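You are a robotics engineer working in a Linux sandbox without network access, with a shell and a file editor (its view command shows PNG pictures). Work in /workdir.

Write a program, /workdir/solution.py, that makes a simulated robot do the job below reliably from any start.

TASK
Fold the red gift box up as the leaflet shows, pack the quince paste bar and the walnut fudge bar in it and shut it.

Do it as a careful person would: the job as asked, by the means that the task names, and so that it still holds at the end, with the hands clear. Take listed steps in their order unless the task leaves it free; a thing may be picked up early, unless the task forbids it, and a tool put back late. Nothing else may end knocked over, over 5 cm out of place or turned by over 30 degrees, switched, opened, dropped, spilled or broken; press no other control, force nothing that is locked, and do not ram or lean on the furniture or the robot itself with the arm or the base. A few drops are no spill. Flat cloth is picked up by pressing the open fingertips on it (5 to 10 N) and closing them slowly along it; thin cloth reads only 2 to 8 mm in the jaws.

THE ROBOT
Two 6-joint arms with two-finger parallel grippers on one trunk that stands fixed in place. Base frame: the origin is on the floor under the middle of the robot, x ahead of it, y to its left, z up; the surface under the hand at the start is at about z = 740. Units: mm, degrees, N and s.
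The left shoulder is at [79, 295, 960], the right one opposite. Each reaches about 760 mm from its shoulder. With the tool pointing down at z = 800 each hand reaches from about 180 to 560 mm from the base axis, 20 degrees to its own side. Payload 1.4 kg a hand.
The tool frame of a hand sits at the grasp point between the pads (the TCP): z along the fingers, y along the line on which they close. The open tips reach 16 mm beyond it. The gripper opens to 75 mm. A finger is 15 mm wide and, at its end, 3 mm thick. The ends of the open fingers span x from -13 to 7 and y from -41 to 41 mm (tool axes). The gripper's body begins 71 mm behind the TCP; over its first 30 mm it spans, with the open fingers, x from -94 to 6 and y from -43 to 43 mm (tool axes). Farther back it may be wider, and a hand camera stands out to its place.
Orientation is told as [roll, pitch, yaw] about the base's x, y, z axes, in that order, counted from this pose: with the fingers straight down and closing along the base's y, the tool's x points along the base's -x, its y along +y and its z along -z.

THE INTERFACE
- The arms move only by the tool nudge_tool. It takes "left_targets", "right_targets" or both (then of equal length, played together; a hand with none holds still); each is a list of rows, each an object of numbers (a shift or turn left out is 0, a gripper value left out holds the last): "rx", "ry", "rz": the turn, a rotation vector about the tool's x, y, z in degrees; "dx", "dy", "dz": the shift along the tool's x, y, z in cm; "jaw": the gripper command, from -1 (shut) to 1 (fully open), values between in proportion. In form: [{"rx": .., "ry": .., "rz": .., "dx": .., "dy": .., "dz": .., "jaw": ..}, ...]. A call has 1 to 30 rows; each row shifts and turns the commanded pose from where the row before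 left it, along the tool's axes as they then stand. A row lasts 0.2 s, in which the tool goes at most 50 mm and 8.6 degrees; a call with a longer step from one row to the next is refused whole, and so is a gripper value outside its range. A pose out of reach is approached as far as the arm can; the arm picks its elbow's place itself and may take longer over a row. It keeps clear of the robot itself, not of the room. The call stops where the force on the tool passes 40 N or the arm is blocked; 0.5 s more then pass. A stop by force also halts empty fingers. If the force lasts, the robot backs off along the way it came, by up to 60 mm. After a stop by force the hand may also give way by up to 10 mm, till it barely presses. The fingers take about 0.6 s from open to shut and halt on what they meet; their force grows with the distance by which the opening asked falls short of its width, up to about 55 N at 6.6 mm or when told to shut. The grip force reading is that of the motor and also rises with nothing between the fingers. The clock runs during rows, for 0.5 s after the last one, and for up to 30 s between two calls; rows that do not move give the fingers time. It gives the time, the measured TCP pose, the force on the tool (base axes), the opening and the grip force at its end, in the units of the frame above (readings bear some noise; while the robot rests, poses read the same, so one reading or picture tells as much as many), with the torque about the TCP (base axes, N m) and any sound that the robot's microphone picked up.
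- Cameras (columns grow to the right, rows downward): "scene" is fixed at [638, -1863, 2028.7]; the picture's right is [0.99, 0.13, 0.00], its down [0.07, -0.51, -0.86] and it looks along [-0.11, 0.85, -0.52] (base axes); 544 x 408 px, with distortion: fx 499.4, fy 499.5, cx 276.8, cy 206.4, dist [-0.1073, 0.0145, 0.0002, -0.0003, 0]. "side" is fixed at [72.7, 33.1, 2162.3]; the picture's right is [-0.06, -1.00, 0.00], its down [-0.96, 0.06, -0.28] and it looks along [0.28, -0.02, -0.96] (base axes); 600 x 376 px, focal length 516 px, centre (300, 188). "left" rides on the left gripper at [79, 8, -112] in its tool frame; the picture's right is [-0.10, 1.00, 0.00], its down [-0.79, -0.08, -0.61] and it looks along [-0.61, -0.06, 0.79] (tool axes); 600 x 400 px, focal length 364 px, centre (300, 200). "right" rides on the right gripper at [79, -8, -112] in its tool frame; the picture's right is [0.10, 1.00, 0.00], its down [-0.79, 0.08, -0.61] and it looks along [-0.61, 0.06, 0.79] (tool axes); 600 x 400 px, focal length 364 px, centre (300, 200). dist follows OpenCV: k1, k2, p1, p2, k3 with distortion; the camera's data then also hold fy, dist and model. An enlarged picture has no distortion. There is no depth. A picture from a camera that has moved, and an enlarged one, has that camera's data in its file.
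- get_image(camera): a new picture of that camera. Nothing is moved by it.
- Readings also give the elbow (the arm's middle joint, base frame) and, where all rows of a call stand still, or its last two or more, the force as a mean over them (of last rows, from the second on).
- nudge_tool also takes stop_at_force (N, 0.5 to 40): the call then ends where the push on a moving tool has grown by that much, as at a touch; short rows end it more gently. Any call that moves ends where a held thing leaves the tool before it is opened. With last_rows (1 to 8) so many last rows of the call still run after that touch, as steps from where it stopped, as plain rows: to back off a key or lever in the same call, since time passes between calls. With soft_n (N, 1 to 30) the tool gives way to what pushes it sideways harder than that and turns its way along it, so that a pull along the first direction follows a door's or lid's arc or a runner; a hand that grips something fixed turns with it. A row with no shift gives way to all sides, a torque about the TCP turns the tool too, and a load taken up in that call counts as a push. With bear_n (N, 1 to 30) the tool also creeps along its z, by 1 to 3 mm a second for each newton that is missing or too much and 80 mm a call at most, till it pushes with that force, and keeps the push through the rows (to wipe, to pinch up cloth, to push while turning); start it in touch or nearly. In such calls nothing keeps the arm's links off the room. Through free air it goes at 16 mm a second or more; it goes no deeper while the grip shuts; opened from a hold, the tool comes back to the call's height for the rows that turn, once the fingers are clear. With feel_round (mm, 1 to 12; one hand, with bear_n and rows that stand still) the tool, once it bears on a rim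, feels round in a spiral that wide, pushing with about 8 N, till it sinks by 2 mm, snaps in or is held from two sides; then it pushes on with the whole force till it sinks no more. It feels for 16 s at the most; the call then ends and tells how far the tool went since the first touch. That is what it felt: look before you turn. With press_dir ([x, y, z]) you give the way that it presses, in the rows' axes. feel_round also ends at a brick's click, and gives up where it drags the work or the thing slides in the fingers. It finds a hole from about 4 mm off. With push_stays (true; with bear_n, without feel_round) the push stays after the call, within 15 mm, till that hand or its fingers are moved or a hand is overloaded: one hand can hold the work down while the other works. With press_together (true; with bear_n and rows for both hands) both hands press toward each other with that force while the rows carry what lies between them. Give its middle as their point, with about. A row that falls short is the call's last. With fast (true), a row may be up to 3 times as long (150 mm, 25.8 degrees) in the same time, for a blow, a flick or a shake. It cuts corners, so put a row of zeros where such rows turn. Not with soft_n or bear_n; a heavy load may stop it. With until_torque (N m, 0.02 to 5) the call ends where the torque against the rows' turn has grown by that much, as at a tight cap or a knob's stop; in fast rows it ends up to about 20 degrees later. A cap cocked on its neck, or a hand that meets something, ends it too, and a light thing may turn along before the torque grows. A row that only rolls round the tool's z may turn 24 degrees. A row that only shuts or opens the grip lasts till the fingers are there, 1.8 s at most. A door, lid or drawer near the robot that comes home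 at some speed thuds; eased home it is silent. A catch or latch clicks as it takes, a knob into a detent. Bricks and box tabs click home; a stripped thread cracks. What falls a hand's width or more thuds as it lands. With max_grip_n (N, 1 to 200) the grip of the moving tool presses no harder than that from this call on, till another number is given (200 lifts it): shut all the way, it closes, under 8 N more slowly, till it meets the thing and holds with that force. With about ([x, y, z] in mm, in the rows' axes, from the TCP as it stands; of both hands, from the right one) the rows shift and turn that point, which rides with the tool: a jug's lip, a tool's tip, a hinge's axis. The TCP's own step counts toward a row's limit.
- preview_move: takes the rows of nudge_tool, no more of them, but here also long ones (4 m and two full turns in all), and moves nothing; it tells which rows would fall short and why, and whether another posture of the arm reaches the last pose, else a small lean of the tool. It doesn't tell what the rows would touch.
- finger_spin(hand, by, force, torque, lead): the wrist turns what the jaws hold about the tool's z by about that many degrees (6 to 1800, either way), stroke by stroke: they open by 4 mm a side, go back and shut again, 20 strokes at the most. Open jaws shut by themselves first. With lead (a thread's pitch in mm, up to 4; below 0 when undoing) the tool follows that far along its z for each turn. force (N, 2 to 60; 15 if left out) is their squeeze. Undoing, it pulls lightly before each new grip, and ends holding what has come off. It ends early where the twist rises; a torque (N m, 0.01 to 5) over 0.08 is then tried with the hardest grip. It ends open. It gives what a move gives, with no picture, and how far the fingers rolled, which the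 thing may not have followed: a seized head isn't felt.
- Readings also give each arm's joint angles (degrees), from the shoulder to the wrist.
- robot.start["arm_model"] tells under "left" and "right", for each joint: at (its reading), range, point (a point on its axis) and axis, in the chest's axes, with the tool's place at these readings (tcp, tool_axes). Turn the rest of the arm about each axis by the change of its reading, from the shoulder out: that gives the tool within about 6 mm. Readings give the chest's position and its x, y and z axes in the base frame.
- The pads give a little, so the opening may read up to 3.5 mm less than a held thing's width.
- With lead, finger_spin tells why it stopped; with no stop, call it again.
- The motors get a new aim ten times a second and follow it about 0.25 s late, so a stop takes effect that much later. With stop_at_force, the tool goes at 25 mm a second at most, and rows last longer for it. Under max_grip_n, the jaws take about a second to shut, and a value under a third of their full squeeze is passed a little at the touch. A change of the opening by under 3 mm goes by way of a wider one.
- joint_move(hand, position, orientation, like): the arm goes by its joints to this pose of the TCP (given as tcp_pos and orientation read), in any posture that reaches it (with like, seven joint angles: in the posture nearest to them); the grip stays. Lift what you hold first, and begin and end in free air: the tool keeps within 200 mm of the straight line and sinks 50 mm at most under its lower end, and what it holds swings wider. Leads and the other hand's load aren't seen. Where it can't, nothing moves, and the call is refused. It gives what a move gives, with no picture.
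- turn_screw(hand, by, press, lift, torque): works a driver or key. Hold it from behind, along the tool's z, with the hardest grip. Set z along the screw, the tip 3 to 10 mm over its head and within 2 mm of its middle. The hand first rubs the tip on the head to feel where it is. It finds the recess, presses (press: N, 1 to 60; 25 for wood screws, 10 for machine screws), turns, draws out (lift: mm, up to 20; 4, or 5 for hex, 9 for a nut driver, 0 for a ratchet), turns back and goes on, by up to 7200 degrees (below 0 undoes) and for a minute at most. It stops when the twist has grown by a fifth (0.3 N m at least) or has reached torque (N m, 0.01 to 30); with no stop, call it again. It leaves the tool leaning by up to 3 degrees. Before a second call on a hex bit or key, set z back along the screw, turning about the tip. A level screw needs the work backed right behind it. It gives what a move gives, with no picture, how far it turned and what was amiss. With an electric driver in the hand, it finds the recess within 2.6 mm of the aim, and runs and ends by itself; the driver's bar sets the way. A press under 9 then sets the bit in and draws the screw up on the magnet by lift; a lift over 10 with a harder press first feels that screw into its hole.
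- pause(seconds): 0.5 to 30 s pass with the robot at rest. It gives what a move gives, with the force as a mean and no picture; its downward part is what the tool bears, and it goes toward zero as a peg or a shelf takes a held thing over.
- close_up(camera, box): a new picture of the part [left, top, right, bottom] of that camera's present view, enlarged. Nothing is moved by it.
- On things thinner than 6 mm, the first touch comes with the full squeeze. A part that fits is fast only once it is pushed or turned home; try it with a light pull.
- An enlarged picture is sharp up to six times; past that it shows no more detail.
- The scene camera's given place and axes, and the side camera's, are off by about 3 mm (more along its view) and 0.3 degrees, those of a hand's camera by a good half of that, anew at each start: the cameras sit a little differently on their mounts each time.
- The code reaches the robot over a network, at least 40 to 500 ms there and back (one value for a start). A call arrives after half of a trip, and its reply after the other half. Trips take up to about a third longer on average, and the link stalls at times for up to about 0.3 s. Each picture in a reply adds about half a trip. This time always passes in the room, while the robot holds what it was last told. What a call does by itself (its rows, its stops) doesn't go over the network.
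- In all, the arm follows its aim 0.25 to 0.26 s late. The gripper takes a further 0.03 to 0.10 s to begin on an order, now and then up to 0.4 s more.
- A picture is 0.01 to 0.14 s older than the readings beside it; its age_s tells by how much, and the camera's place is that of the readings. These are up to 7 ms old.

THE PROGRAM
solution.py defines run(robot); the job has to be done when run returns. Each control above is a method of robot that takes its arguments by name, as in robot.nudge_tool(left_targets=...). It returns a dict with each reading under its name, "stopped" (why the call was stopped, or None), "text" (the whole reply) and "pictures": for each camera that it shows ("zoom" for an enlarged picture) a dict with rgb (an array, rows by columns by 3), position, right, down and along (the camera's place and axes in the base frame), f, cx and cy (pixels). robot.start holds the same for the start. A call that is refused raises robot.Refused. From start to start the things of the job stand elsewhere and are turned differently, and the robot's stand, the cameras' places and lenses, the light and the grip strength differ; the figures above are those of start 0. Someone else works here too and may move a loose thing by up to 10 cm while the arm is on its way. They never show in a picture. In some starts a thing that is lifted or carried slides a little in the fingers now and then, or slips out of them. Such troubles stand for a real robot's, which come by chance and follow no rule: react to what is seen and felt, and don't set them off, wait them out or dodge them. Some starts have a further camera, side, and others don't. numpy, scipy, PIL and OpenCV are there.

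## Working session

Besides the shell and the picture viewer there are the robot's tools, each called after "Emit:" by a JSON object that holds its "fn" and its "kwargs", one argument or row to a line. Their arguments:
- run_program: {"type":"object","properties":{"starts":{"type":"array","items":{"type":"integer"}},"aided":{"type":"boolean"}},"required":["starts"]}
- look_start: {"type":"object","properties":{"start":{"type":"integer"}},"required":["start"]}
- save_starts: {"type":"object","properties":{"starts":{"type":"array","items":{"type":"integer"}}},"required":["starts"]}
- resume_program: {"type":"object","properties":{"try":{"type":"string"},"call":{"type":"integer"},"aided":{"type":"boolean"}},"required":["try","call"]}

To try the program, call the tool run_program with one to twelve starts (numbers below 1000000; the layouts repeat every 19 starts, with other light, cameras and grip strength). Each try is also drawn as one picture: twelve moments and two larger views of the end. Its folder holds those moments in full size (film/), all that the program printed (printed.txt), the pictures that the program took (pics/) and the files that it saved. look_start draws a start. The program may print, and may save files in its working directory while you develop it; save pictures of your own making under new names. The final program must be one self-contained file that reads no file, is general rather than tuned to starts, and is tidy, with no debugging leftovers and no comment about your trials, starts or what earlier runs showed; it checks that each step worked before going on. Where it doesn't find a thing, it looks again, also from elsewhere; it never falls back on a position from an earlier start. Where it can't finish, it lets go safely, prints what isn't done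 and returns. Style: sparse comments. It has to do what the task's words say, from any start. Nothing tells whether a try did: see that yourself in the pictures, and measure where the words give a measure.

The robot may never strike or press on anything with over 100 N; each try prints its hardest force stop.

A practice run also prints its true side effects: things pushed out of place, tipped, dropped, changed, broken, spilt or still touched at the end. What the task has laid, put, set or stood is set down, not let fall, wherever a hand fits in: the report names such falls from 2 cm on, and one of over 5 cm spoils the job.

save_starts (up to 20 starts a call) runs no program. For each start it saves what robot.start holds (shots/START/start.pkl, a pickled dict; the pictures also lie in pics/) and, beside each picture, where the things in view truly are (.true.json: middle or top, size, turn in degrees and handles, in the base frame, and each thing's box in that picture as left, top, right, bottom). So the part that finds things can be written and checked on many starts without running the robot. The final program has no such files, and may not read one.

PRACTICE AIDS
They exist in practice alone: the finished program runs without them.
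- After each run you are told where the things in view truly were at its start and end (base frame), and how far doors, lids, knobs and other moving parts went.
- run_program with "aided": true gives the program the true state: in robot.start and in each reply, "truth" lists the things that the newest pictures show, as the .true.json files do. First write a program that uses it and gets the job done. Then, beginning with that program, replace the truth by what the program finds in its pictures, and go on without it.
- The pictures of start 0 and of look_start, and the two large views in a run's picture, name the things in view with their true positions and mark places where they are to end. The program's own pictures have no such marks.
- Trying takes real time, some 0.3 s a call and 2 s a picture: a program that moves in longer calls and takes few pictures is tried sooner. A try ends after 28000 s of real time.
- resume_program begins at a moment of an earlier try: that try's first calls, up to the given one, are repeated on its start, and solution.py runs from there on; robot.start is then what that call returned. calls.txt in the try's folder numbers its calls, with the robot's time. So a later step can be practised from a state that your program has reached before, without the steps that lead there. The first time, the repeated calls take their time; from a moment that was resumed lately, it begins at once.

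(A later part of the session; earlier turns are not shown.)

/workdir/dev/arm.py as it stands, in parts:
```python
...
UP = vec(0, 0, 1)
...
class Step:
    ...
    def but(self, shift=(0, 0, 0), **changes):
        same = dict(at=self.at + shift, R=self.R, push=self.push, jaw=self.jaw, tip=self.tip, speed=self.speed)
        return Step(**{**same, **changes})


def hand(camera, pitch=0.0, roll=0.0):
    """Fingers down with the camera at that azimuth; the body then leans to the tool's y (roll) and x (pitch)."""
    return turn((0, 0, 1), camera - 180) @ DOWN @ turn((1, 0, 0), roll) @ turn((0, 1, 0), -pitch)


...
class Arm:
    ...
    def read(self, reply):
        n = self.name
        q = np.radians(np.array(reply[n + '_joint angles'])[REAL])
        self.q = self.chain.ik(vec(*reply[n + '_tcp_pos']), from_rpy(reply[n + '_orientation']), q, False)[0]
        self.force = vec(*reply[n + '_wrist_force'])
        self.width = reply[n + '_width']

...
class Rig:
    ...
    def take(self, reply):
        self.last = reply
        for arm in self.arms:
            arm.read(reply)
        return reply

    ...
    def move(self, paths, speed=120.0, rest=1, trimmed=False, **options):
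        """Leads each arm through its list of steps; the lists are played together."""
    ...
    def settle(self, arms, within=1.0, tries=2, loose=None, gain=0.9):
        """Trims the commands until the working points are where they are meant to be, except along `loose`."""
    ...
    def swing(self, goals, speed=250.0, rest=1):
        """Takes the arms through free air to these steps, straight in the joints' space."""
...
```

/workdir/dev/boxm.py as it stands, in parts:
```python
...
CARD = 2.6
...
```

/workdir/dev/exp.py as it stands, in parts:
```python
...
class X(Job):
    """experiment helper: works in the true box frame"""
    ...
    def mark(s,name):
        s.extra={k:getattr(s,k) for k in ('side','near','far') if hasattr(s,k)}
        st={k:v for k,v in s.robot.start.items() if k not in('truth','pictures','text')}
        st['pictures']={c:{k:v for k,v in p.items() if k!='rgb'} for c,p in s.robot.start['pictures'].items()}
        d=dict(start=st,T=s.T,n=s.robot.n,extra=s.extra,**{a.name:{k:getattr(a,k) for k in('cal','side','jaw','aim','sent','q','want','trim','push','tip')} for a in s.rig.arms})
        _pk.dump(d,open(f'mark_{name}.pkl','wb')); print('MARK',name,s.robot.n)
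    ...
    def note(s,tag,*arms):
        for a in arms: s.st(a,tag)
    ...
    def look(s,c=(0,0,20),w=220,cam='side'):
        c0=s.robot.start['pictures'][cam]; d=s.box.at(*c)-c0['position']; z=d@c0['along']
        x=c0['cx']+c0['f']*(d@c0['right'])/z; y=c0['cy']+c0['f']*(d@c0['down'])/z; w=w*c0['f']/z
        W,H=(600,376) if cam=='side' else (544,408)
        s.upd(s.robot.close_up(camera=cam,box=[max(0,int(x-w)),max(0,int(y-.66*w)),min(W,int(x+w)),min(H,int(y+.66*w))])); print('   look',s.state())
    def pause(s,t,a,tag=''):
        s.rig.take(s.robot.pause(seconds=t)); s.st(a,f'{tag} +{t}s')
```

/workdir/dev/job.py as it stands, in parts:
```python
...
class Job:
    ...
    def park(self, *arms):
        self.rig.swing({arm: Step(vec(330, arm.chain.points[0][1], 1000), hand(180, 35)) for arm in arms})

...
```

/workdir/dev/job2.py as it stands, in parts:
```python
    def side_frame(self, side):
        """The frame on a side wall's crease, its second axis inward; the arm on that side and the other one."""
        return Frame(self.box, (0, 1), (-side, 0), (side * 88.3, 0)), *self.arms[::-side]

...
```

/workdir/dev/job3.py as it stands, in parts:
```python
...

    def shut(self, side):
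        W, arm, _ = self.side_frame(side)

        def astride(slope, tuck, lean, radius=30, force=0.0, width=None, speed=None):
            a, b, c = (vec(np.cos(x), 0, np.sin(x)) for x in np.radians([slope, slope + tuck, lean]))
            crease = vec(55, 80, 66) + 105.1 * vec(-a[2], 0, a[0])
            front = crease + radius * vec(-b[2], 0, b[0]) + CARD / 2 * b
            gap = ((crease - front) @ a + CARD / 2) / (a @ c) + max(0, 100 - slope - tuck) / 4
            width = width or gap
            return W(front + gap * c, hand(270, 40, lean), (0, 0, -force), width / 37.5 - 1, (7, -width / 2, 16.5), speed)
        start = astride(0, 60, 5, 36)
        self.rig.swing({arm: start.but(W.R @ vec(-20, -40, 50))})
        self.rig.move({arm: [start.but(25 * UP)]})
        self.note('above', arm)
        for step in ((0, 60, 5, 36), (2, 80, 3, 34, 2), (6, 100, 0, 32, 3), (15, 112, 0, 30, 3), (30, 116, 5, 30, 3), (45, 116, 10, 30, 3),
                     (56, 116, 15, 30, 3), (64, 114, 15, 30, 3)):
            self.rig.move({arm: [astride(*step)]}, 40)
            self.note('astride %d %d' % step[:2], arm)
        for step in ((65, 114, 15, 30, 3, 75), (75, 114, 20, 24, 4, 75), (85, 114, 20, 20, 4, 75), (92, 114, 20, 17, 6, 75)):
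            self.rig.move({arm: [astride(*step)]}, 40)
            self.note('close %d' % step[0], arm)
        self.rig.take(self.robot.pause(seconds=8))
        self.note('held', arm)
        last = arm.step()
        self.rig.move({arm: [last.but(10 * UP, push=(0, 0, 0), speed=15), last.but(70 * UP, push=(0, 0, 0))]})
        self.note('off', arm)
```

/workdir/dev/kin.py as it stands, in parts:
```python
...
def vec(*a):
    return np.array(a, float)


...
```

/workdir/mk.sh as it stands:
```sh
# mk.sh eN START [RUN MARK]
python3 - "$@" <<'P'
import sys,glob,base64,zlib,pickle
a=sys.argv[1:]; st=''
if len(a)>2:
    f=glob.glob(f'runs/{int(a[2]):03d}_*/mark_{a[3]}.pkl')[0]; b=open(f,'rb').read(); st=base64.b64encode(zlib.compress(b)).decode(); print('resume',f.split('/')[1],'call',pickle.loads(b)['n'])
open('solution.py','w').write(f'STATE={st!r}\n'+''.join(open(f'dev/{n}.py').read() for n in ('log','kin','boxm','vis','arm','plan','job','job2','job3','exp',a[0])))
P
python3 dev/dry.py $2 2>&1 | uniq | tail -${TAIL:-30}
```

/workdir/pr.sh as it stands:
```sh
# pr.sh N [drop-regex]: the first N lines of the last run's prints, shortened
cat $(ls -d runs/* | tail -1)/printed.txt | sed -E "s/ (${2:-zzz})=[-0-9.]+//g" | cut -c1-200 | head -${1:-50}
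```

Emit:
{"fn": "resume_program", "kwargs": {
  "try": "065_start17",
  "call": 231,
  "aided": true
}}

```text
start 17: the program ran to its end; ended at 619 s after 27 calls; force stops 0; side effects: none; picture: runs/066_start17/film.png
truly, at the start (base frame, mm): red gift box middle [458.0, -45.0, 741.0], turned -49.0 degrees; quince paste bar middle [435.0, 341.0, 749.0], turned -130.0 degrees; red gift box inside top [461.0, -43.0, 743.0], turned -49.0 degrees; walnut fudge bar middle [392.0, -300.0, 749.0], turned -36.0 degrees; red gift box left inner wall middle [333.0, 101.0, 741.0], turned to 0.0 degrees (shut 90.0, open 0.0); red gift box left wall top middle [356.0, 74.0, 741.0], turned to 0.0 degrees (shut 90.0, open 0.0); red gift box left front ear middle [322.0, -18.0, 741.0], turned to -0.0 degrees (shut 90.0, open 0.0); red gift box left outer wall middle [379.0, 47.0, 741.0], turned to -0.0 degrees (shut 90.0, open 0.0); red gift box left back ear middle [452.0, 93.0, 741.0], turned to 0.0 degrees (shut 90.0, open 0.0); red gift box front wall middle [392.0, -101.0, 741.0], turned to 0.0 degrees (shut 90.0, open 0.0); red gift box left lid wing middle [522.0, 143.0, 741.0], turned to 0.0 degrees (shut 90.0, open 0.0); red gift box back wall middle [524.0, 11.0, 741.0], turned to -0.0 degrees (shut 90.0, open 0.0); red gift box right front ear middle [464.0, -183.0, 741.0], turned to -0.0 degrees (shut 90.0, open 0.0); red gift box lid middle [588.0, 66.0, 741.0], turned to -0.0 degrees (shut 90.0, open 0.0); red gift box right outer wall middle [536.0, -137.0, 741.0], turned to -0.0 degrees (shut 90.0, open 0.0)
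truly, at the end (base frame, mm): red gift box middle [413.0, 0.0, 741.0], turned -89.0 degrees; quince paste bar middle [416.0, 4.0, 771.0], turned 93.0 degrees; red gift box inside top [417.0, 1.0, 743.0], turned -89.0 degrees; walnut fudge bar middle [414.0, 7.0, 752.0], turned 90.0 degrees; red gift box left lid wing middle [458.0, 79.0, 862.0], turned to 88.8 degrees (shut 90.0, open 0.0); red gift box right lid wing middle [461.0, -76.0, 862.0], turned to 89.5 degrees (shut 90.0, open 0.0); red gift box left wall top middle [411.0, 86.0, 807.0], turned to 78.9 degrees (shut 90.0, open 0.0); red gift box right wall top middle [414.0, -85.0, 807.0], turned to 82.2 degrees (shut 90.0, open 0.0); red gift box left front ear middle [377.0, 85.0, 775.0], turned to 89.4 degrees (shut 90.0, open 0.0); red gift box left outer wall middle [411.0, 89.0, 774.0], turned to 89.6 degrees (shut 90.0, open 0.0); red gift box left inner wall middle [411.0, 82.0, 776.0], turned to 100.4 degrees (shut 90.0, open 0.0); red gift box right outer wall middle [414.0, -88.0, 774.0], turned to 89.6 degrees (shut 90.0, open 0.0); red gift box right inner wall middle [414.0, -81.0, 775.0], turned to 97.1 degrees (shut 90.0, open 0.0); red gift box left back ear middle [445.0, 86.0, 775.0], turned to 89.4 degrees (shut 90.0, open 0.0); red gift box tuck flap middle [470.0, 1.0, 928.0], turned to 58.7 degrees (shut 90.0, open 0.0); red gift box right back ear middle [448.0, -84.0, 775.0], turned to 89.4 degrees (shut 90.0, open 0.0)
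truly, parts that move: red gift box left inner wall turns from 90 (shut) to 0 (open) degrees: 0 at the start, 0 to 100.4 on the way, 100.4 at the end; red gift box left wall top turns from 90 (shut) to 0 (open) degrees: 0 at the start, 0 to 79.1 on the way, 78.9 at the end; red gift box left front ear turns from 90 (shut) to 0 (open) degrees: -0 at the start, -0 to 89.4 on the way, 89.4 at the end; red gift box left outer wall turns from 90 (shut) to 0 (open) degrees: -0 at the start, -0 to 89.6 on the way, 89.6 at the end; red gift box left back ear turns from 90 (shut) to 0 (open) degrees: 0 at the start, 0 to 89.4 on the way, 89.4 at the end; red gift box front wall turns from 90 (shut) to 0 (open) degrees: 0 at the start, 0 to 84.7 on the way, 83.1 at the end; red gift box left lid wing turns from 90 (shut) to 0 (open) degrees: 0 at the start, 0 to 151.7 on the way, 88.8 at the end; red gift box back wall turns from 90 (shut) to 0 (open) degrees: -0 at the start, -0 to 83.8 on the way, 83.5 at the end
3 0
astride 15 112 l 246 tip (-10 49 164) err (1 -15 -14) rot (-3 1 -1) F (-1 5 7) w30.5 g0 | innerL=100 topL=79 fearL=89 outerL=90 bearL=89 front=85 wingL=89 back=84 lid=1.4 tuck=111 topR=82 wingR=90 box 433,-5,741 -93 0
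astride 30 116 l 247 tip (-9 43 160) err (0 -27 -24) rot (-6 2 -1) F (-2 3 6) w32.1 g0 | innerL=100 topL=79 fearL=89 outerL=90 bearL=89 front=85 wingL=89 back=84 lid=5 tuck=122 topR=82 wingR=90 box 433,-5,741 -93 0
astride 45 116 l 248 tip (-17 0 100) err (9 4 18) rot (2 -2 -1) F (1 5 -1) w35.8 g0 | innerL=100 topL=79 fearL=89 outerL=90 bearL=89 front=85 wingL=89 back=84 lid=-3 tuck=69 topR=82 wingR=90 box 434,-5,741 -93 0
astride 56 116 l 249 tip (-17 -8 86) err (9 6 20) rot (2 -2 -1) F (1 3 -1) w38.0 g0 | innerL=100 topL=79 fearL=89 outerL=90 bearL=89 front=85 wingL=89 back=84 lid=-3 tuck=69 topR=82 innerR=97 box 434,-5,741 -93 0
astride 64 114 l 250 tip (-17 -6 78) err (9 6 16) rot (2 -2 -1) F (0 1 2) w45.1 g0 | innerL=100 topL=79 fearL=89 outerL=90 bearL=89 front=85 wingL=89 back=84 fearR=89 lid=-3 topR=82 innerR=97 box 434,-5,741 -93 0
close 65 l 251 tip (-13 16 83) err (6 -2 9) rot (0 -1 -1) F (2 3 0) w74.6 g0 | innerL=100 topL=79 fearL=89 outerL=90 bearL=89 front=84 wingL=89 back=84 fearR=89 lid=-2.6 topR=82 innerR=97 box 421,-4,741 -89 0
close 75 l 252 tip (-13 17 85) err (6 -9 -2) rot (-1 1 -2) F (1 4 3) w74.4 g0 | innerL=100 topL=79 fearL=89 outerL=90 bearL=89 front=84 wingL=89 back=84 fearR=89 lid=-2.4 topR=82 innerR=97 box 421,-4,741 -89 0
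close 85 l 253 tip (-8 22 74) err (0 -9 -2) rot (-1 1 -1) F (-2 -2 4) w74.5 g0 | innerL=100 topL=79 fearL=89 outerL=90 bearL=89 front=83 wingL=89 back=84 fearR=89 lid=-2.1 topR=82 innerR=97 box 421,-4,741 -89 0
close 92 l 254 tip (-5 29 67) err (-1 -7 -2) rot (-1 1 -1) F (-1 -2 6) w74.4 g0 | innerL=100 topL=79 fearL=89 outerL=90 bearL=89 front=83 wingL=89 back=84 fearR=89 lid=-2.0 topR=82 innerR=97 box 421,-4,742 -89 0
held l 255 tip (-4 29 67) err (-2 -7 -1) rot (-1 1 -1) F (-2 -1 5) w74.4 g0 | innerL=100 topL=79 fearL=89 outerL=90 bearL=89 front=83 wingL=89 back=84 fearR=89 lid=-2.0 topR=82 innerR=97 box 421,-4,742 -89 0
off l 256 tip (-5 28 134) err (2 2 1) rot (1 0 0) F (0 -1 -3) w74.7 g0 | innerL=100 topL=79 fearL=89 outerL=90 bearL=89 front=83 wingL=89 back=84 lid=-4 tuck=60 topR=82 wingR=90 box 413,0,741 -89 0
   look innerL=100 topL=79 fearL=89 outerL=90 bearL=89 wingL=89 fearR=89 outerR=90 tuck=59 topR=82 innerR=97 wingR=90 box 413,0,741 -89 0
MARK shut 258
real time 95.8 calls 258
```

```bash
cd /workdir; sh pr.sh 70 'innerL|topL|fearL|outerL|fearR|bearR|bearL|outerR|innerR|topR'
```

```text
tuck 25 l 232 tip (-26 76 183) err (1 -7 1) rot (-1 0 -1) F (1 4 6) w2.2 g50 | front=85 wingL=89 back=84 lid=-1.0 tuck=36 wingR=90 box 436,-6,745 -93 3
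tuck 50 l 233 tip (-27 75 177) err (2 -5 1) rot (-2 1 -1) F (2 2 3) w2.2 g49 | front=85 wingL=89 back=84 lid=-2.1 tuck=65 wingR=90 box 436,-6,746 -93 4
tuck 70 l 234 tip (-26 72 170) err (2 1 1) rot (-2 1 0) F (0 -1 5) w2.2 g50 | front=85 wingL=89 back=84 lid=-3 tuck=85 wingR=90 box 436,-5,745 -93 4
tuck 88 l 235 tip (-26 71 165) err (2 3 0) rot (-1 1 0) F (-1 -4 5) w2.2 g50 | front=85 wingL=89 back=84 lid=-3 tuck=102 wingR=90 box 435,-5,744 -93 3
lid free l 239 tip (-72 -5 211) err (0 3 0) rot (0 0 1) F (2 2 -1) w25.4 g0 | front=85 wingL=89 back=84 tuck=59 wingR=90 box 433,-5,741 -93 0
   look front=85 wingL=89 back=84 tuck=59 wingR=90 box 433,-5,741 -93 0
MARK tuck 240
above l 242 tip (-10 71 220) err (1 -4 -1) rot (0 0 -1) F (-4 -7 -1) w42.0 g0 | wingL=89 back=84 tuck=59 wingR=90 box 433,-5,741 -93 0
astride 0 60 l 243 tip (-10 67 190) err (1 -1 4) rot (1 0 0) F (1 6 3) w42.0 g0 | wingL=89 back=84 lid=-4 tuck=84 wingR=90 box 433,-5,741 -93 0
astride 2 80 l 244 tip (-10 55 172) err (2 2 7) rot (1 0 -1) F (1 6 2) w40.0 g0 | front=85 wingL=89 back=84 tuck=96 wingR=90 box 433,-5,741 -93 0
astride 6 100 l 245 tip (-10 50 168) err (1 -4 -5) rot (-1 0 -1) F (-1 0 7) w32.7 g0 | front=85 wingL=89 back=84 lid=0.7 tuck=99 wingR=90 box 433,-5,741 -93 0
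astride 15 112 l 246 tip (-10 49 164) err (1 -15 -14) rot (-3 1 -1) F (-1 5 7) w30.5 g0 | front=85 wingL=89 back=84 lid=1.4 tuck=111 wingR=90 box 433,-5,741 -93 0
astride 30 116 l 247 tip (-9 43 160) err (0 -27 -24) rot (-6 2 -1) F (-2 3 6) w32.1 g0 | front=85 wingL=89 back=84 lid=5 tuck=122 wingR=90 box 433,-5,741 -93 0
astride 45 116 l 248 tip (-17 0 100) err (9 4 18) rot (2 -2 -1) F (1 5 -1) w35.8 g0 | front=85 wingL=89 back=84 lid=-3 tuck=69 wingR=90 box 434,-5,741 -93 0
astride 56 116 l 249 tip (-17 -8 86) err (9 6 20) rot (2 -2 -1) F (1 3 -1) w38.0 g0 | front=85 wingL=89 back=84 lid=-3 tuck=69 box 434,-5,741 -93 0
astride 64 114 l 250 tip (-17 -6 78) err (9 6 16) rot (2 -2 -1) F (0 1 2) w45.1 g0 | front=85 wingL=89 back=84 lid=-3 box 434,-5,741 -93 0
close 65 l 251 tip (-13 16 83) err (6 -2 9) rot (0 -1 -1) F (2 3 0) w74.6 g0 | front=84 wingL=89 back=84 lid=-2.6 box 421,-4,741 -89 0
close 75 l 252 tip (-13 17 85) err (6 -9 -2) rot (-1 1 -2) F (1 4 3) w74.4 g0 | front=84 wingL=89 back=84 lid=-2.4 box 421,-4,741 -89 0
close 85 l 253 tip (-8 22 74) err (0 -9 -2) rot (-1 1 -1) F (-2 -2 4) w74.5 g0 | front=83 wingL=89 back=84 lid=-2.1 box 421,-4,741 -89 0
close 92 l 254 tip (-5 29 67) err (-1 -7 -2) rot (-1 1 -1) F (-1 -2 6) w74.4 g0 | front=83 wingL=89 back=84 lid=-2.0 box 421,-4,742 -89 0
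held l 255 tip (-4 29 67) err (-2 -7 -1) rot (-1 1 -1) F (-2 -1 5) w74.4 g0 | front=83 wingL=89 back=84 lid=-2.0 box 421,-4,742 -89 0
off l 256 tip (-5 28 134) err (2 2 1) rot (1 0 0) F (0 -1 -3) w74.7 g0 | front=83 wingL=89 back=84 lid=-4 tuck=60 wingR=90 box 413,0,741 -89 0
   look wingL=89 tuck=59 wingR=90 box 413,0,741 -89 0
MARK shut 258
real time 95.8 calls 258
```

```bash
cd /workdir; python3 - <<'E'
s=open('dev/job3.py').read()
s=s.replace("crease = vec(55, 80, 66) + 105.1","crease = vec(np.interp(slope, (0, 25), (61, 55)), 80, 66) + 105.1")
s=s.replace("+ max(0, 100 - slope - tuck) / 4","+ np.clip((132 - slope - tuck) * 0.7, 0, 24)")
s=s.replace("start = astride(0, 60, 5, 36)","start = astride(-6, 55, 8, 38)")
s=s.replace("((0, 60, 5, 36), (2, 80, 3, 34, 2), (6, 100, 0, 32, 3), (15, 112, 0, 30, 3), (30, 116, 5, 30, 3), (45, 116, 10, 30, 3),","((-6, 59, 8, 38), (-3, 85, 4, 36, 3), (5, 102, 0, 35, 4), (18, 110, 0, 34, 4), (32, 114, 4, 32, 3), (45, 116, 10, 30, 3),")
open('dev/job3.py','w').write(s)
E
cat > dev/e28.py <<'E'
def go(robot):
    x=X(robot)
    x.shut(-1); x.park(x.L); x.look(w=130); x.mark('shut')
E
HIT=1 sh mk.sh e28 17 66 tuck
```

```text
resume 066_start17 call 240
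sim time 35.3
```

Emit:
{"fn": "resume_program", "kwargs": {
  "try": "066_start17",
  "call": 240,
  "aided": true
}}

```text
start 17: the program ran to its end; ended at 621 s after 18 calls; force stops 0; side effects: none; picture: runs/067_start17/film.png
truly, at the start (base frame, mm): red gift box middle [458.0, -45.0, 741.0], turned -49.0 degrees; quince paste bar middle [435.0, 341.0, 749.0], turned -130.0 degrees; red gift box inside top [461.0, -43.0, 743.0], turned -49.0 degrees; walnut fudge bar middle [392.0, -300.0, 749.0], turned -36.0 degrees; red gift box left inner wall middle [333.0, 101.0, 741.0], turned to 0.0 degrees (shut 90.0, open 0.0); red gift box left wall top middle [356.0, 74.0, 741.0], turned to 0.0 degrees (shut 90.0, open 0.0); red gift box left front ear middle [322.0, -18.0, 741.0], turned to -0.0 degrees (shut 90.0, open 0.0); red gift box left outer wall middle [379.0, 47.0, 741.0], turned to -0.0 degrees (shut 90.0, open 0.0); red gift box left back ear middle [452.0, 93.0, 741.0], turned to 0.0 degrees (shut 90.0, open 0.0); red gift box front wall middle [392.0, -101.0, 741.0], turned to 0.0 degrees (shut 90.0, open 0.0); red gift box left lid wing middle [522.0, 143.0, 741.0], turned to 0.0 degrees (shut 90.0, open 0.0); red gift box back wall middle [524.0, 11.0, 741.0], turned to -0.0 degrees (shut 90.0, open 0.0); red gift box right front ear middle [464.0, -183.0, 741.0], turned to -0.0 degrees (shut 90.0, open 0.0); red gift box lid middle [588.0, 66.0, 741.0], turned to -0.0 degrees (shut 90.0, open 0.0); red gift box right outer wall middle [536.0, -137.0, 741.0], turned to -0.0 degrees (shut 90.0, open 0.0)
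truly, at the end (base frame, mm): red gift box middle [412.0, -2.0, 741.0], turned -93.0 degrees; quince paste bar middle [415.0, 2.0, 771.0], turned 88.0 degrees; red gift box inside top [416.0, -2.0, 743.0], turned -93.0 degrees; walnut fudge bar middle [413.0, 5.0, 752.0], turned 86.0 degrees; red gift box right lid wing middle [419.0, -80.0, 847.0], turned to 89.5 degrees (shut 90.0, open 0.0); red gift box left lid wing middle [428.0, 75.0, 847.0], turned to 88.8 degrees (shut 90.0, open 0.0); red gift box right wall top middle [407.0, -87.0, 807.0], turned to 82.0 degrees (shut 90.0, open 0.0); red gift box left wall top middle [417.0, 83.0, 807.0], turned to 78.7 degrees (shut 90.0, open 0.0); red gift box left front ear middle [384.0, 85.0, 775.0], turned to 89.5 degrees (shut 90.0, open 0.0); red gift box tuck flap middle [399.0, -1.0, 906.0], turned to 65.4 degrees (shut 90.0, open 0.0); red gift box right front ear middle [374.0, -85.0, 775.0], turned to 89.5 degrees (shut 90.0, open 0.0); red gift box left outer wall middle [417.0, 86.0, 774.0], turned to 89.7 degrees (shut 90.0, open 0.0); red gift box right outer wall middle [407.0, -90.0, 774.0], turned to 89.6 degrees (shut 90.0, open 0.0); red gift box left inner wall middle [417.0, 79.0, 776.0], turned to 100.5 degrees (shut 90.0, open 0.0); red gift box right inner wall middle [407.0, -83.0, 775.0], turned to 97.3 degrees (shut 90.0, open 0.0); red gift box right back ear middle [437.0, -89.0, 772.0], turned to 89.5 degrees (shut 90.0, open 0.0)
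truly, parts that move: red gift box left inner wall turns from 90 (shut) to 0 (open) degrees: 0 at the start, 0 to 100.5 on the way, 100.5 at the end; red gift box left wall top turns from 90 (shut) to 0 (open) degrees: 0 at the start, 0 to 79.1 on the way, 78.7 at the end; red gift box left front ear turns from 90 (shut) to 0 (open) degrees: -0 at the start, -0 to 89.5 on the way, 89.5 at the end; red gift box left outer wall turns from 90 (shut) to 0 (open) degrees: -0 at the start, -0 to 89.7 on the way, 89.7 at the end; red gift box left back ear turns from 90 (shut) to 0 (open) degrees: 0 at the start, 0 to 89.5 on the way, 89.5 at the end; red gift box front wall turns from 90 (shut) to 0 (open) degrees: 0 at the start, 0 to 84.7 on the way, 84.7 at the end; red gift box left lid wing turns from 90 (shut) to 0 (open) degrees: 0 at the start, 0 to 89 on the way, 88.8 at the end; red gift box back wall turns from 90 (shut) to 0 (open) degrees: -0 at the start, -0 to 91.2 on the way, 91.2 at the end
0
astride 18 110 l 246 tip (-10 45 140) err (1 -10 6) rot (-1 0 -1) F (2 5 3) w36.8 g1 | innerL=100 topL=79 fearL=90 outerL=90 bearL=90 front=85 wingL=89 back=86 lid=15 tuck=125 topR=82 wingR=90 box 433,-5,741 -93 0
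astride 32 114 l 247 tip (-9 31 137) err (1 -16 -5) rot (-3 1 -1) F (1 4 4) w36.0 g2 | innerL=100 topL=79 fearL=90 outerL=90 bearL=90 front=85 wingL=89 back=90 lid=18 tuck=126 topR=82 wingR=90 box 433,-5,741 -93 0
astride 45 116 l 248 tip (-9 20 129) err (1 -16 -11) rot (-4 1 -1) F (0 4 5) w36.0 g2 | innerL=100 topL=79 fearL=90 outerL=90 bearL=90 front=85 wingL=89 back=90 lid=28 tuck=128 topR=82 wingR=90 box 433,-5,741 -93 0
astride 56 116 l 249 tip (-8 14 116) err (0 -14 -11) rot (-3 1 -1) F (0 2 2) w37.7 g3 | innerL=100 topL=79 fearL=90 outerL=90 bearL=90 front=85 wingL=89 back=91 lid=37 tuck=132 topR=82 wingR=90 box 432,-5,741 -92 0
astride 64 114 l 250 tip (-7 16 103) err (-1 -14 -10) rot (-3 1 -1) F (-2 -1 6) w43.9 g2 | innerL=100 topL=79 fearL=90 outerL=90 bearL=90 front=85 wingL=89 back=91 lid=42 tuck=132 topR=82 wingR=90 box 432,-5,741 -92 0
close 65 l 251 tip (-7 24 101) err (-1 -18 -9) rot (-4 1 -1) F (1 6 1) w74.9 g1 | innerL=100 topL=79 fearL=90 outerL=90 bearL=90 front=85 wingL=89 back=91 lid=38 tuck=94 topR=82 wingR=90 box 429,-5,741 -92 0
close 75 l 252 tip (-8 21 98) err (-1 -21 -15) rot (-5 2 -2) F (1 5 2) w74.9 g0 | innerL=100 topL=79 fearL=90 outerL=90 bearL=90 front=85 wingL=89 back=91 lid=42 tuck=92 topR=82 wingR=90 box 428,-5,741 -92 0
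close 85 l 253 tip (-7 22 94) err (-4 -21 -22) rot (-6 2 -1) F (-3 -6 9) w74.9 g1 | innerL=100 topL=79 fearL=90 outerL=90 bearL=90 front=85 wingL=89 back=91 lid=43 tuck=92 topR=82 wingR=90 box 432,-8,741 -93 0
close 92 l 254 tip (-7 21 92) err (-9 -22 -26) rot (-7 2 0) F (-3 -7 12) w74.9 g0 | innerL=100 topL=79 fearL=90 outerL=90 bearL=90 front=85 wingL=89 back=91 lid=45 tuck=91 topR=82 wingR=90 box 442,-14,742 -94 0
held l 255 tip (-7 22 92) err (-10 -23 -27) rot (-7 2 0) F (-3 -7 12) w74.9 g1 | innerL=100 topL=79 fearL=90 outerL=90 bearL=90 front=85 wingL=89 back=91 lid=45 tuck=91 topR=82 wingR=90 box 442,-14,742 -94 0
off l 256 tip (-8 28 136) err (-1 1 0) rot (0 0 1) F (1 1 -2) w74.8 g0 | innerL=100 topL=79 fearL=90 outerL=90 bearL=90 front=85 wingL=89 back=91 lid=25 tuck=77 topR=82 wingR=90 box 414,-5,741 -91 0
   look innerL=100 topL=79 fearL=90 outerL=90 wingL=89 fearR=90 outerR=90 tuck=65 topR=82 innerR=97 wingR=90 bearR=90 box 412,-2,741 -93 0
MARK shut 258
real time 68.4 calls 258
```

```bash
cd /workdir; sh pr.sh 70 'innerL|topL|fearL|outerL|fearR|bearR|bearL|outerR|innerR|topR'
```

```text
above l 242 tip (-8 106 233) err (0 -6 -3) rot (-1 0 0) F (-3 -7 -3) w57.2 g0 | wingL=89 back=84 lid=-1.0 tuck=57 wingR=90 box 433,-5,741 -93 0
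astride -6 59 l 243 tip (-9 105 196) err (1 -5 7) rot (0 0 0) F (1 5 0) w57.9 g0 | wingL=89 back=84 lid=1.6 tuck=64 wingR=90 box 433,-5,741 -93 0
astride -3 85 l 244 tip (-9 88 173) err (1 4 8) rot (1 0 -1) F (-1 -2 3) w61.9 g0 | wingL=89 back=84 lid=12 tuck=83 wingR=90 box 433,-5,741 -93 0
astride 5 102 l 245 tip (-10 65 152) err (2 5 10) rot (2 0 -1) F (0 5 3) w53.9 g0 | front=85 wingL=89 back=84 lid=9 tuck=109 wingR=90 box 433,-5,741 -93 0
astride 18 110 l 246 tip (-10 45 140) err (1 -10 6) rot (-1 0 -1) F (2 5 3) w36.8 g1 | front=85 wingL=89 back=86 lid=15 tuck=125 wingR=90 box 433,-5,741 -93 0
astride 32 114 l 247 tip (-9 31 137) err (1 -16 -5) rot (-3 1 -1) F (1 4 4) w36.0 g2 | front=85 wingL=89 back=90 lid=18 tuck=126 wingR=90 box 433,-5,741 -93 0
astride 45 116 l 248 tip (-9 20 129) err (1 -16 -11) rot (-4 1 -1) F (0 4 5) w36.0 g2 | front=85 wingL=89 back=90 lid=28 tuck=128 wingR=90 box 433,-5,741 -93 0
astride 56 116 l 249 tip (-8 14 116) err (0 -14 -11) rot (-3 1 -1) F (0 2 2) w37.7 g3 | front=85 wingL=89 back=91 lid=37 tuck=132 wingR=90 box 432,-5,741 -92 0
astride 64 114 l 250 tip (-7 16 103) err (-1 -14 -10) rot (-3 1 -1) F (-2 -1 6) w43.9 g2 | front=85 wingL=89 back=91 lid=42 tuck=132 wingR=90 box 432,-5,741 -92 0
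close 65 l 251 tip (-7 24 101) err (-1 -18 -9) rot (-4 1 -1) F (1 6 1) w74.9 g1 | front=85 wingL=89 back=91 lid=38 tuck=94 wingR=90 box 429,-5,741 -92 0
close 75 l 252 tip (-8 21 98) err (-1 -21 -15) rot (-5 2 -2) F (1 5 2) w74.9 g0 | front=85 wingL=89 back=91 lid=42 tuck=92 wingR=90 box 428,-5,741 -92 0
close 85 l 253 tip (-7 22 94) err (-4 -21 -22) rot (-6 2 -1) F (-3 -6 9) w74.9 g1 | front=85 wingL=89 back=91 lid=43 tuck=92 wingR=90 box 432,-8,741 -93 0
close 92 l 254 tip (-7 21 92) err (-9 -22 -26) rot (-7 2 0) F (-3 -7 12) w74.9 g0 | front=85 wingL=89 back=91 lid=45 tuck=91 wingR=90 box 442,-14,742 -94 0
held l 255 tip (-7 22 92) err (-10 -23 -27) rot (-7 2 0) F (-3 -7 12) w74.9 g1 | front=85 wingL=89 back=91 lid=45 tuck=91 wingR=90 box 442,-14,742 -94 0
off l 256 tip (-8 28 136) err (-1 1 0) rot (0 0 1) F (1 1 -2) w74.8 g0 | front=85 wingL=89 back=91 lid=25 tuck=77 wingR=90 box 414,-5,741 -91 0
   look wingL=89 tuck=65 wingR=90 box 412,-2,741 -93 0
MARK shut 258
real time 68.4 calls 258
```

```bash
cd /workdir; python3 - <<'E'
s=open('dev/job3.py').read()
a=s.index("    def shut(self, side):")
s=s[:a]+'''    def shut(self, side):
        W, arm, _ = self.side_frame(side)

        def section(slope):
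            """The tuck's crease, the way from there down the lid, and the lid's outward normal."""
            c, s = np.cos(np.radians(slope)), np.sin(np.radians(slope))
            return vec(np.interp(slope, (0, 25), (61, 54)) - 105.1 * s, 80, 66 + 105.1 * c), vec(s, 0, -c), vec(c, 0, s)

        def rear(at, lean, width, push, speed=None):
            return W(at, hand(270, 40, lean), push, width / 37.5 - 1, (7, -width / 2, 16.5), speed)

        def astride(slope, tuck, lean, radius, down=0.0, force=0.0):
            crease, _, normal = section(slope)
            _, along, out = section(slope + tuck)
            across = section(lean)[2]
            front = crease - radius * along + CARD / 2 * out
            width = ((crease - front) @ normal + CARD / 2) / (normal @ across) + np.clip((132 - slope - tuck) * 0.7, 0, 24)
            return rear(front + width * across, lean, width, -down * UP - force * normal)

        def on_lid(slope, lean, force):
            crease, along, normal = section(slope)
            return rear(crease + 33 * along + CARD / 2 * normal, lean, 75, -force * normal)
        start = astride(-6, 55, 8, 38)
        self.rig.swing({arm: start.but(W.R @ vec(-20, -40, 50))})
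        self.rig.move({arm: [start.but(25 * UP)]})
        self.note('above', arm)
        for step in ((-6, 59, 8, 38), (-3, 85, 4, 36, 2), (5, 100, 0, 34, 3), (18, 106, 0, 32, 3, 2.5), (32, 110, 3, 30, 2, 4.5),
                     (45, 112, 12, 30, 1, 5.5), (56, 112, 21, 30, 1, 6), (67, 112, 30, 30, 1, 6.5)):
            self.rig.move({arm: [astride(*step)]}, 40)
            self.note('astride %d %d' % step[:2], arm)
        self.rig.settle([arm], 3, 2)
        self.note('settled', arm)
        for step in ((69, 10, 8), (80, 10, 9), (91, 10, 12)):
            self.rig.move({arm: [on_lid(*step)]}, 40, trimmed=True)
            self.note('close %d' % step[0], arm)
        self.rig.take(self.robot.pause(seconds=8))
        self.note('held', arm)
        last = arm.step()
        self.rig.move({arm: [last.but(10 * UP, push=(0, 0, 0), speed=15), last.but(70 * UP, push=(0, 0, 0))]})
        self.note('off', arm)
'''
open('dev/job3.py','w').write(s)
E
HIT=1 sh mk.sh e28 17 66 tuck
```

```text
resume 066_start17 call 240
sim time 34.59999999999999
```

Emit:
{"fn": "resume_program", "kwargs": {
  "try": "066_start17",
  "call": 240,
  "aided": true
}}

```text
start 17: the program ran to its end; ended at 622 s after 19 calls; force stops 0; side effects: none; picture: runs/068_start17/film.png
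truly, at the start (base frame, mm): red gift box middle [458.0, -45.0, 741.0], turned -49.0 degrees; quince paste bar middle [435.0, 341.0, 749.0], turned -130.0 degrees; red gift box inside top [461.0, -43.0, 743.0], turned -49.0 degrees; walnut fudge bar middle [392.0, -300.0, 749.0], turned -36.0 degrees; red gift box left inner wall middle [333.0, 101.0, 741.0], turned to 0.0 degrees (shut 90.0, open 0.0); red gift box left wall top middle [356.0, 74.0, 741.0], turned to 0.0 degrees (shut 90.0, open 0.0); red gift box left front ear middle [322.0, -18.0, 741.0], turned to -0.0 degrees (shut 90.0, open 0.0); red gift box left outer wall middle [379.0, 47.0, 741.0], turned to -0.0 degrees (shut 90.0, open 0.0); red gift box left back ear middle [452.0, 93.0, 741.0], turned to 0.0 degrees (shut 90.0, open 0.0); red gift box front wall middle [392.0, -101.0, 741.0], turned to 0.0 degrees (shut 90.0, open 0.0); red gift box left lid wing middle [522.0, 143.0, 741.0], turned to 0.0 degrees (shut 90.0, open 0.0); red gift box back wall middle [524.0, 11.0, 741.0], turned to -0.0 degrees (shut 90.0, open 0.0); red gift box right front ear middle [464.0, -183.0, 741.0], turned to -0.0 degrees (shut 90.0, open 0.0); red gift box lid middle [588.0, 66.0, 741.0], turned to -0.0 degrees (shut 90.0, open 0.0); red gift box right outer wall middle [536.0, -137.0, 741.0], turned to -0.0 degrees (shut 90.0, open 0.0)
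truly, at the end (base frame, mm): red gift box middle [461.0, -6.0, 741.0], turned -94.0 degrees; quince paste bar middle [462.0, -3.0, 771.0], turned 88.0 degrees; red gift box inside top [465.0, -7.0, 743.0], turned -94.0 degrees; walnut fudge bar middle [460.0, 0.0, 752.0], turned 85.0 degrees; red gift box right lid wing middle [451.0, -83.0, 818.0], turned to 89.6 degrees (shut 90.0, open 0.0); red gift box right wall top middle [455.0, -91.0, 807.0], turned to 82.0 degrees (shut 90.0, open 0.0); red gift box left lid wing middle [462.0, 71.0, 818.0], turned to 89.0 degrees (shut 90.0, open 0.0); red gift box left wall top middle [467.0, 79.0, 807.0], turned to 78.7 degrees (shut 90.0, open 0.0); red gift box right front ear middle [422.0, -89.0, 774.0], turned to 89.5 degrees (shut 90.0, open 0.0); red gift box tuck flap middle [400.0, -2.0, 861.0], turned to 48.1 degrees (shut 90.0, open 0.0); red gift box right outer wall middle [454.0, -95.0, 774.0], turned to 89.6 degrees (shut 90.0, open 0.0); red gift box right inner wall middle [455.0, -88.0, 775.0], turned to 97.3 degrees (shut 90.0, open 0.0); red gift box left outer wall middle [467.0, 82.0, 774.0], turned to 89.7 degrees (shut 90.0, open 0.0); red gift box left inner wall middle [466.0, 75.0, 776.0], turned to 100.5 degrees (shut 90.0, open 0.0); red gift box right back ear middle [484.0, -93.0, 772.0], turned to 89.5 degrees (shut 90.0, open 0.0); red gift box lid middle [471.0, -7.0, 837.0], turned to 53.0 degrees (shut 90.0, open 0.0)
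truly, parts that move: red gift box left inner wall turns from 90 (shut) to 0 (open) degrees: 0 at the start, 0 to 100.5 on the way, 100.5 at the end; red gift box left wall top turns from 90 (shut) to 0 (open) degrees: 0 at the start, 0 to 79.1 on the way, 78.7 at the end; red gift box left front ear turns from 90 (shut) to 0 (open) degrees: -0 at the start, -0 to 89.5 on the way, 89.5 at the end; red gift box left outer wall turns from 90 (shut) to 0 (open) degrees: -0 at the start, -0 to 89.7 on the way, 89.7 at the end; red gift box left back ear turns from 90 (shut) to 0 (open) degrees: 0 at the start, 0 to 89.5 on the way, 89.5 at the end; red gift box front wall turns from 90 (shut) to 0 (open) degrees: 0 at the start, 0 to 85.4 on the way, 85.4 at the end; red gift box left lid wing turns from 90 (shut) to 0 (open) degrees: 0 at the start, 0 to 89 on the way, 89 at the end; red gift box back wall turns from 90 (shut) to 0 (open) degrees: -0 at the start, -0 to 91.2 on the way, 91.2 at the end
 -93 0
astride 18 106 l 246 tip (-7 37 144) err (-1 -1 5) rot (0 1 -1) F (1 6 5) w39.8 g1 | innerL=100 topL=79 fearL=90 outerL=90 bearL=90 front=85 wingL=89 back=87 lid=17 tuck=113 topR=82 wingR=90 box 433,-5,741 -93 0
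astride 32 110 l 247 tip (-6 0 123) err (-2 13 11) rot (3 0 0) F (1 4 5) w35.0 g3 | innerL=100 topL=79 fearL=90 outerL=90 bearL=90 front=85 wingL=89 back=91 lid=41 tuck=101 topR=82 wingR=90 box 433,-5,741 -93 0
astride 45 112 l 248 tip (-6 -19 100) err (-2 21 21) rot (5 0 0) F (3 5 2) w34.5 g2 | innerL=100 topL=79 fearL=90 outerL=90 front=85 wingL=89 back=91 fearR=90 lid=64 tuck=80 topR=82 wingR=90 box 433,-5,741 -93 0
astride 56 112 l 249 tip (-11 -28 81) err (3 21 28) rot (5 -1 0) F (2 4 1) w36.5 g0 | innerL=100 topL=79 fearL=90 outerL=90 bearL=90 front=85 wingL=89 back=91 lid=78 tuck=65 topR=82 wingR=90 box 433,-5,741 -93 0
astride 67 112 l 250 tip (-4 -32 79) err (-4 20 17) rot (4 1 1) F (1 0 6) w36.9 g2 | innerL=100 topL=79 fearL=90 outerL=90 front=85 wingL=89 fearR=90 lid=80 tuck=62 topR=82 innerR=97 wingR=90 box 433,-5,741 -93 0
settled l 252 tip (-14 -33 87) err (10 -1 9) rot (1 -2 -2) F (1 -1 -1) w36.5 g0 | innerL=100 topL=79 fearL=90 outerL=90 bearL=90 front=85 wingL=89 fearR=90 lid=77 tuck=67 topR=82 wingR=90 box 454,-3,741 -95 0
close 69 l 253 tip (-18 -27 85) err (14 -7 8) rot (-1 -2 -2) F (-1 -3 1) w74.8 g0 | innerL=100 topL=79 fearL=90 outerL=90 bearL=90 front=85 wingL=89 fearR=90 lid=76 tuck=63 topR=82 wingR=90 box 454,-3,741 -95 0
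close 80 l 254 tip (-19 -29 74) err (15 -9 6) rot (-1 -2 -2) F (0 -2 6) w74.8 g0 | innerL=100 topL=79 fearL=90 outerL=90 bearL=90 front=85 wingL=89 fearR=90 lid=82 tuck=52 topR=82 wingR=90 box 454,-3,741 -95 0
close 91 l 255 tip (-20 -29 69) err (13 -20 -3) rot (-3 -1 -3) F (-2 -3 10) w74.8 g0 | innerL=100 topL=79 fearL=90 outerL=90 bearL=90 front=85 wingL=89 fearR=90 lid=85 tuck=34 topR=82 wingR=90 box 463,-7,741 -95 0
held l 256 tip (-20 -28 68) err (13 -20 -2) rot (-3 -1 -3) F (-1 -2 10) w74.5 g0 | innerL=100 topL=79 fearL=90 outerL=90 bearL=90 front=85 wingL=89 fearR=90 lid=86 tuck=29 topR=82 wingR=90 box 463,-7,741 -95 0
off l 257 tip (-12 -47 135) err (5 0 1) rot (0 0 -1) F (0 -1 -2) w74.6 g0 | innerL=100 topL=79 fearL=90 outerL=90 front=85 wingL=89 fearR=90 lid=53 tuck=48 topR=82 innerR=97 wingR=90 box 461,-6,741 -94 0
   look innerL=100 topL=79 fearL=90 wingL=89 fearR=90 lid=53 outerR=90 tuck=48 topR=82 innerR=97 wingR=90 bearR=90 box 461,-6,741 -94 0
MARK shut 259
real time 68.1 calls 259
```

```bash
cd /workdir; sh pr.sh 70 'innerL|topL|fearL|outerL|fearR|bearR|bearL|outerR|innerR|topR'
```

```text
above l 242 tip (-9 103 229) err (1 -3 0) rot (0 0 0) F (-3 -7 -3) w57.2 g0 | wingL=89 back=84 lid=-1.3 tuck=57 wingR=90 box 433,-5,741 -93 0
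astride -6 59 l 243 tip (-9 104 196) err (1 -4 6) rot (0 0 0) F (2 7 1) w57.9 g0 | wingL=89 back=84 lid=1.5 tuck=64 wingR=90 box 433,-5,741 -93 0
astride -3 85 l 244 tip (-8 87 174) err (0 5 7) rot (2 0 0) F (0 3 4) w61.8 g0 | wingL=89 back=84 lid=13 tuck=80 wingR=90 box 433,-5,741 -93 0
astride 5 100 l 245 tip (-9 70 159) err (1 1 4) rot (1 0 -1) F (0 6 5) w53.9 g0 | front=85 wingL=89 back=84 lid=18 tuck=100 wingR=90 box 433,-5,741 -93 0
astride 18 106 l 246 tip (-7 37 144) err (-1 -1 5) rot (0 1 -1) F (1 6 5) w39.8 g1 | front=85 wingL=89 back=87 lid=17 tuck=113 wingR=90 box 433,-5,741 -93 0
astride 32 110 l 247 tip (-6 0 123) err (-2 13 11) rot (3 0 0) F (1 4 5) w35.0 g3 | front=85 wingL=89 back=91 lid=41 tuck=101 wingR=90 box 433,-5,741 -93 0
astride 45 112 l 248 tip (-6 -19 100) err (-2 21 21) rot (5 0 0) F (3 5 2) w34.5 g2 | front=85 wingL=89 back=91 lid=64 tuck=80 wingR=90 box 433,-5,741 -93 0
astride 56 112 l 249 tip (-11 -28 81) err (3 21 28) rot (5 -1 0) F (2 4 1) w36.5 g0 | front=85 wingL=89 back=91 lid=78 tuck=65 wingR=90 box 433,-5,741 -93 0
astride 67 112 l 250 tip (-4 -32 79) err (-4 20 17) rot (4 1 1) F (1 0 6) w36.9 g2 | front=85 wingL=89 lid=80 tuck=62 wingR=90 box 433,-5,741 -93 0
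settled l 252 tip (-14 -33 87) err (10 -1 9) rot (1 -2 -2) F (1 -1 -1) w36.5 g0 | front=85 wingL=89 lid=77 tuck=67 wingR=90 box 454,-3,741 -95 0
close 69 l 253 tip (-18 -27 85) err (14 -7 8) rot (-1 -2 -2) F (-1 -3 1) w74.8 g0 | front=85 wingL=89 lid=76 tuck=63 wingR=90 box 454,-3,741 -95 0
close 80 l 254 tip (-19 -29 74) err (15 -9 6) rot (-1 -2 -2) F (0 -2 6) w74.8 g0 | front=85 wingL=89 lid=82 tuck=52 wingR=90 box 454,-3,741 -95 0
close 91 l 255 tip (-20 -29 69) err (13 -20 -3) rot (-3 -1 -3) F (-2 -3 10) w74.8 g0 | front=85 wingL=89 lid=85 tuck=34 wingR=90 box 463,-7,741 -95 0
held l 256 tip (-20 -28 68) err (13 -20 -2) rot (-3 -1 -3) F (-1 -2 10) w74.5 g0 | front=85 wingL=89 lid=86 tuck=29 wingR=90 box 463,-7,741 -95 0
off l 257 tip (-12 -47 135) err (5 0 1) rot (0 0 -1) F (0 -1 -2) w74.6 g0 | front=85 wingL=89 lid=53 tuck=48 wingR=90 box 461,-6,741 -94 0
   look wingL=89 lid=53 tuck=48 wingR=90 box 461,-6,741 -94 0
MARK shut 259
real time 68.1 calls 259
```

```bash
cd /workdir; python3 - <<'E'
s=open('dev/job3.py').read()
a=s.index("        for step in ((-6, 59, 8, 38)"); b=s.index("        self.rig.take(self.robot.pause(seconds=8))")
s=s[:a]+'''        for step in ((-6, 59, 8, 36), (-2, 85, 4, 34, 1), (4, 105, 0, 34, 2), (9, 118, 0, 35, 4), (12, 128, 0, 35, 4),
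                     (28, 128, 14, 35, 2, 1), (45, 128, 28, 35, 1, 2), (58, 128, 39, 35, 1, 2), (67, 128, 46, 35, 1, 2)):
            self.rig.move({arm: [astride(*step)]}, 60)
            self.note('astride %d %d' % step[:2], arm)
        for step in ((70, 25, 4), (80, 15, 5), (91, 10, 9)):
            self.rig.move({arm: [on_lid(*step)]}, 60)
            self.note('close %d' % step[0], arm)
'''+s[b:]
s=s.replace("crease + 33 * along","crease + 30 * along")
open('dev/job3.py','w').write(s)
E
HIT=1 sh mk.sh e28 17 66 tuck
```

```text
resume 066_start17 call 240
sim time 34.499999999999986
```

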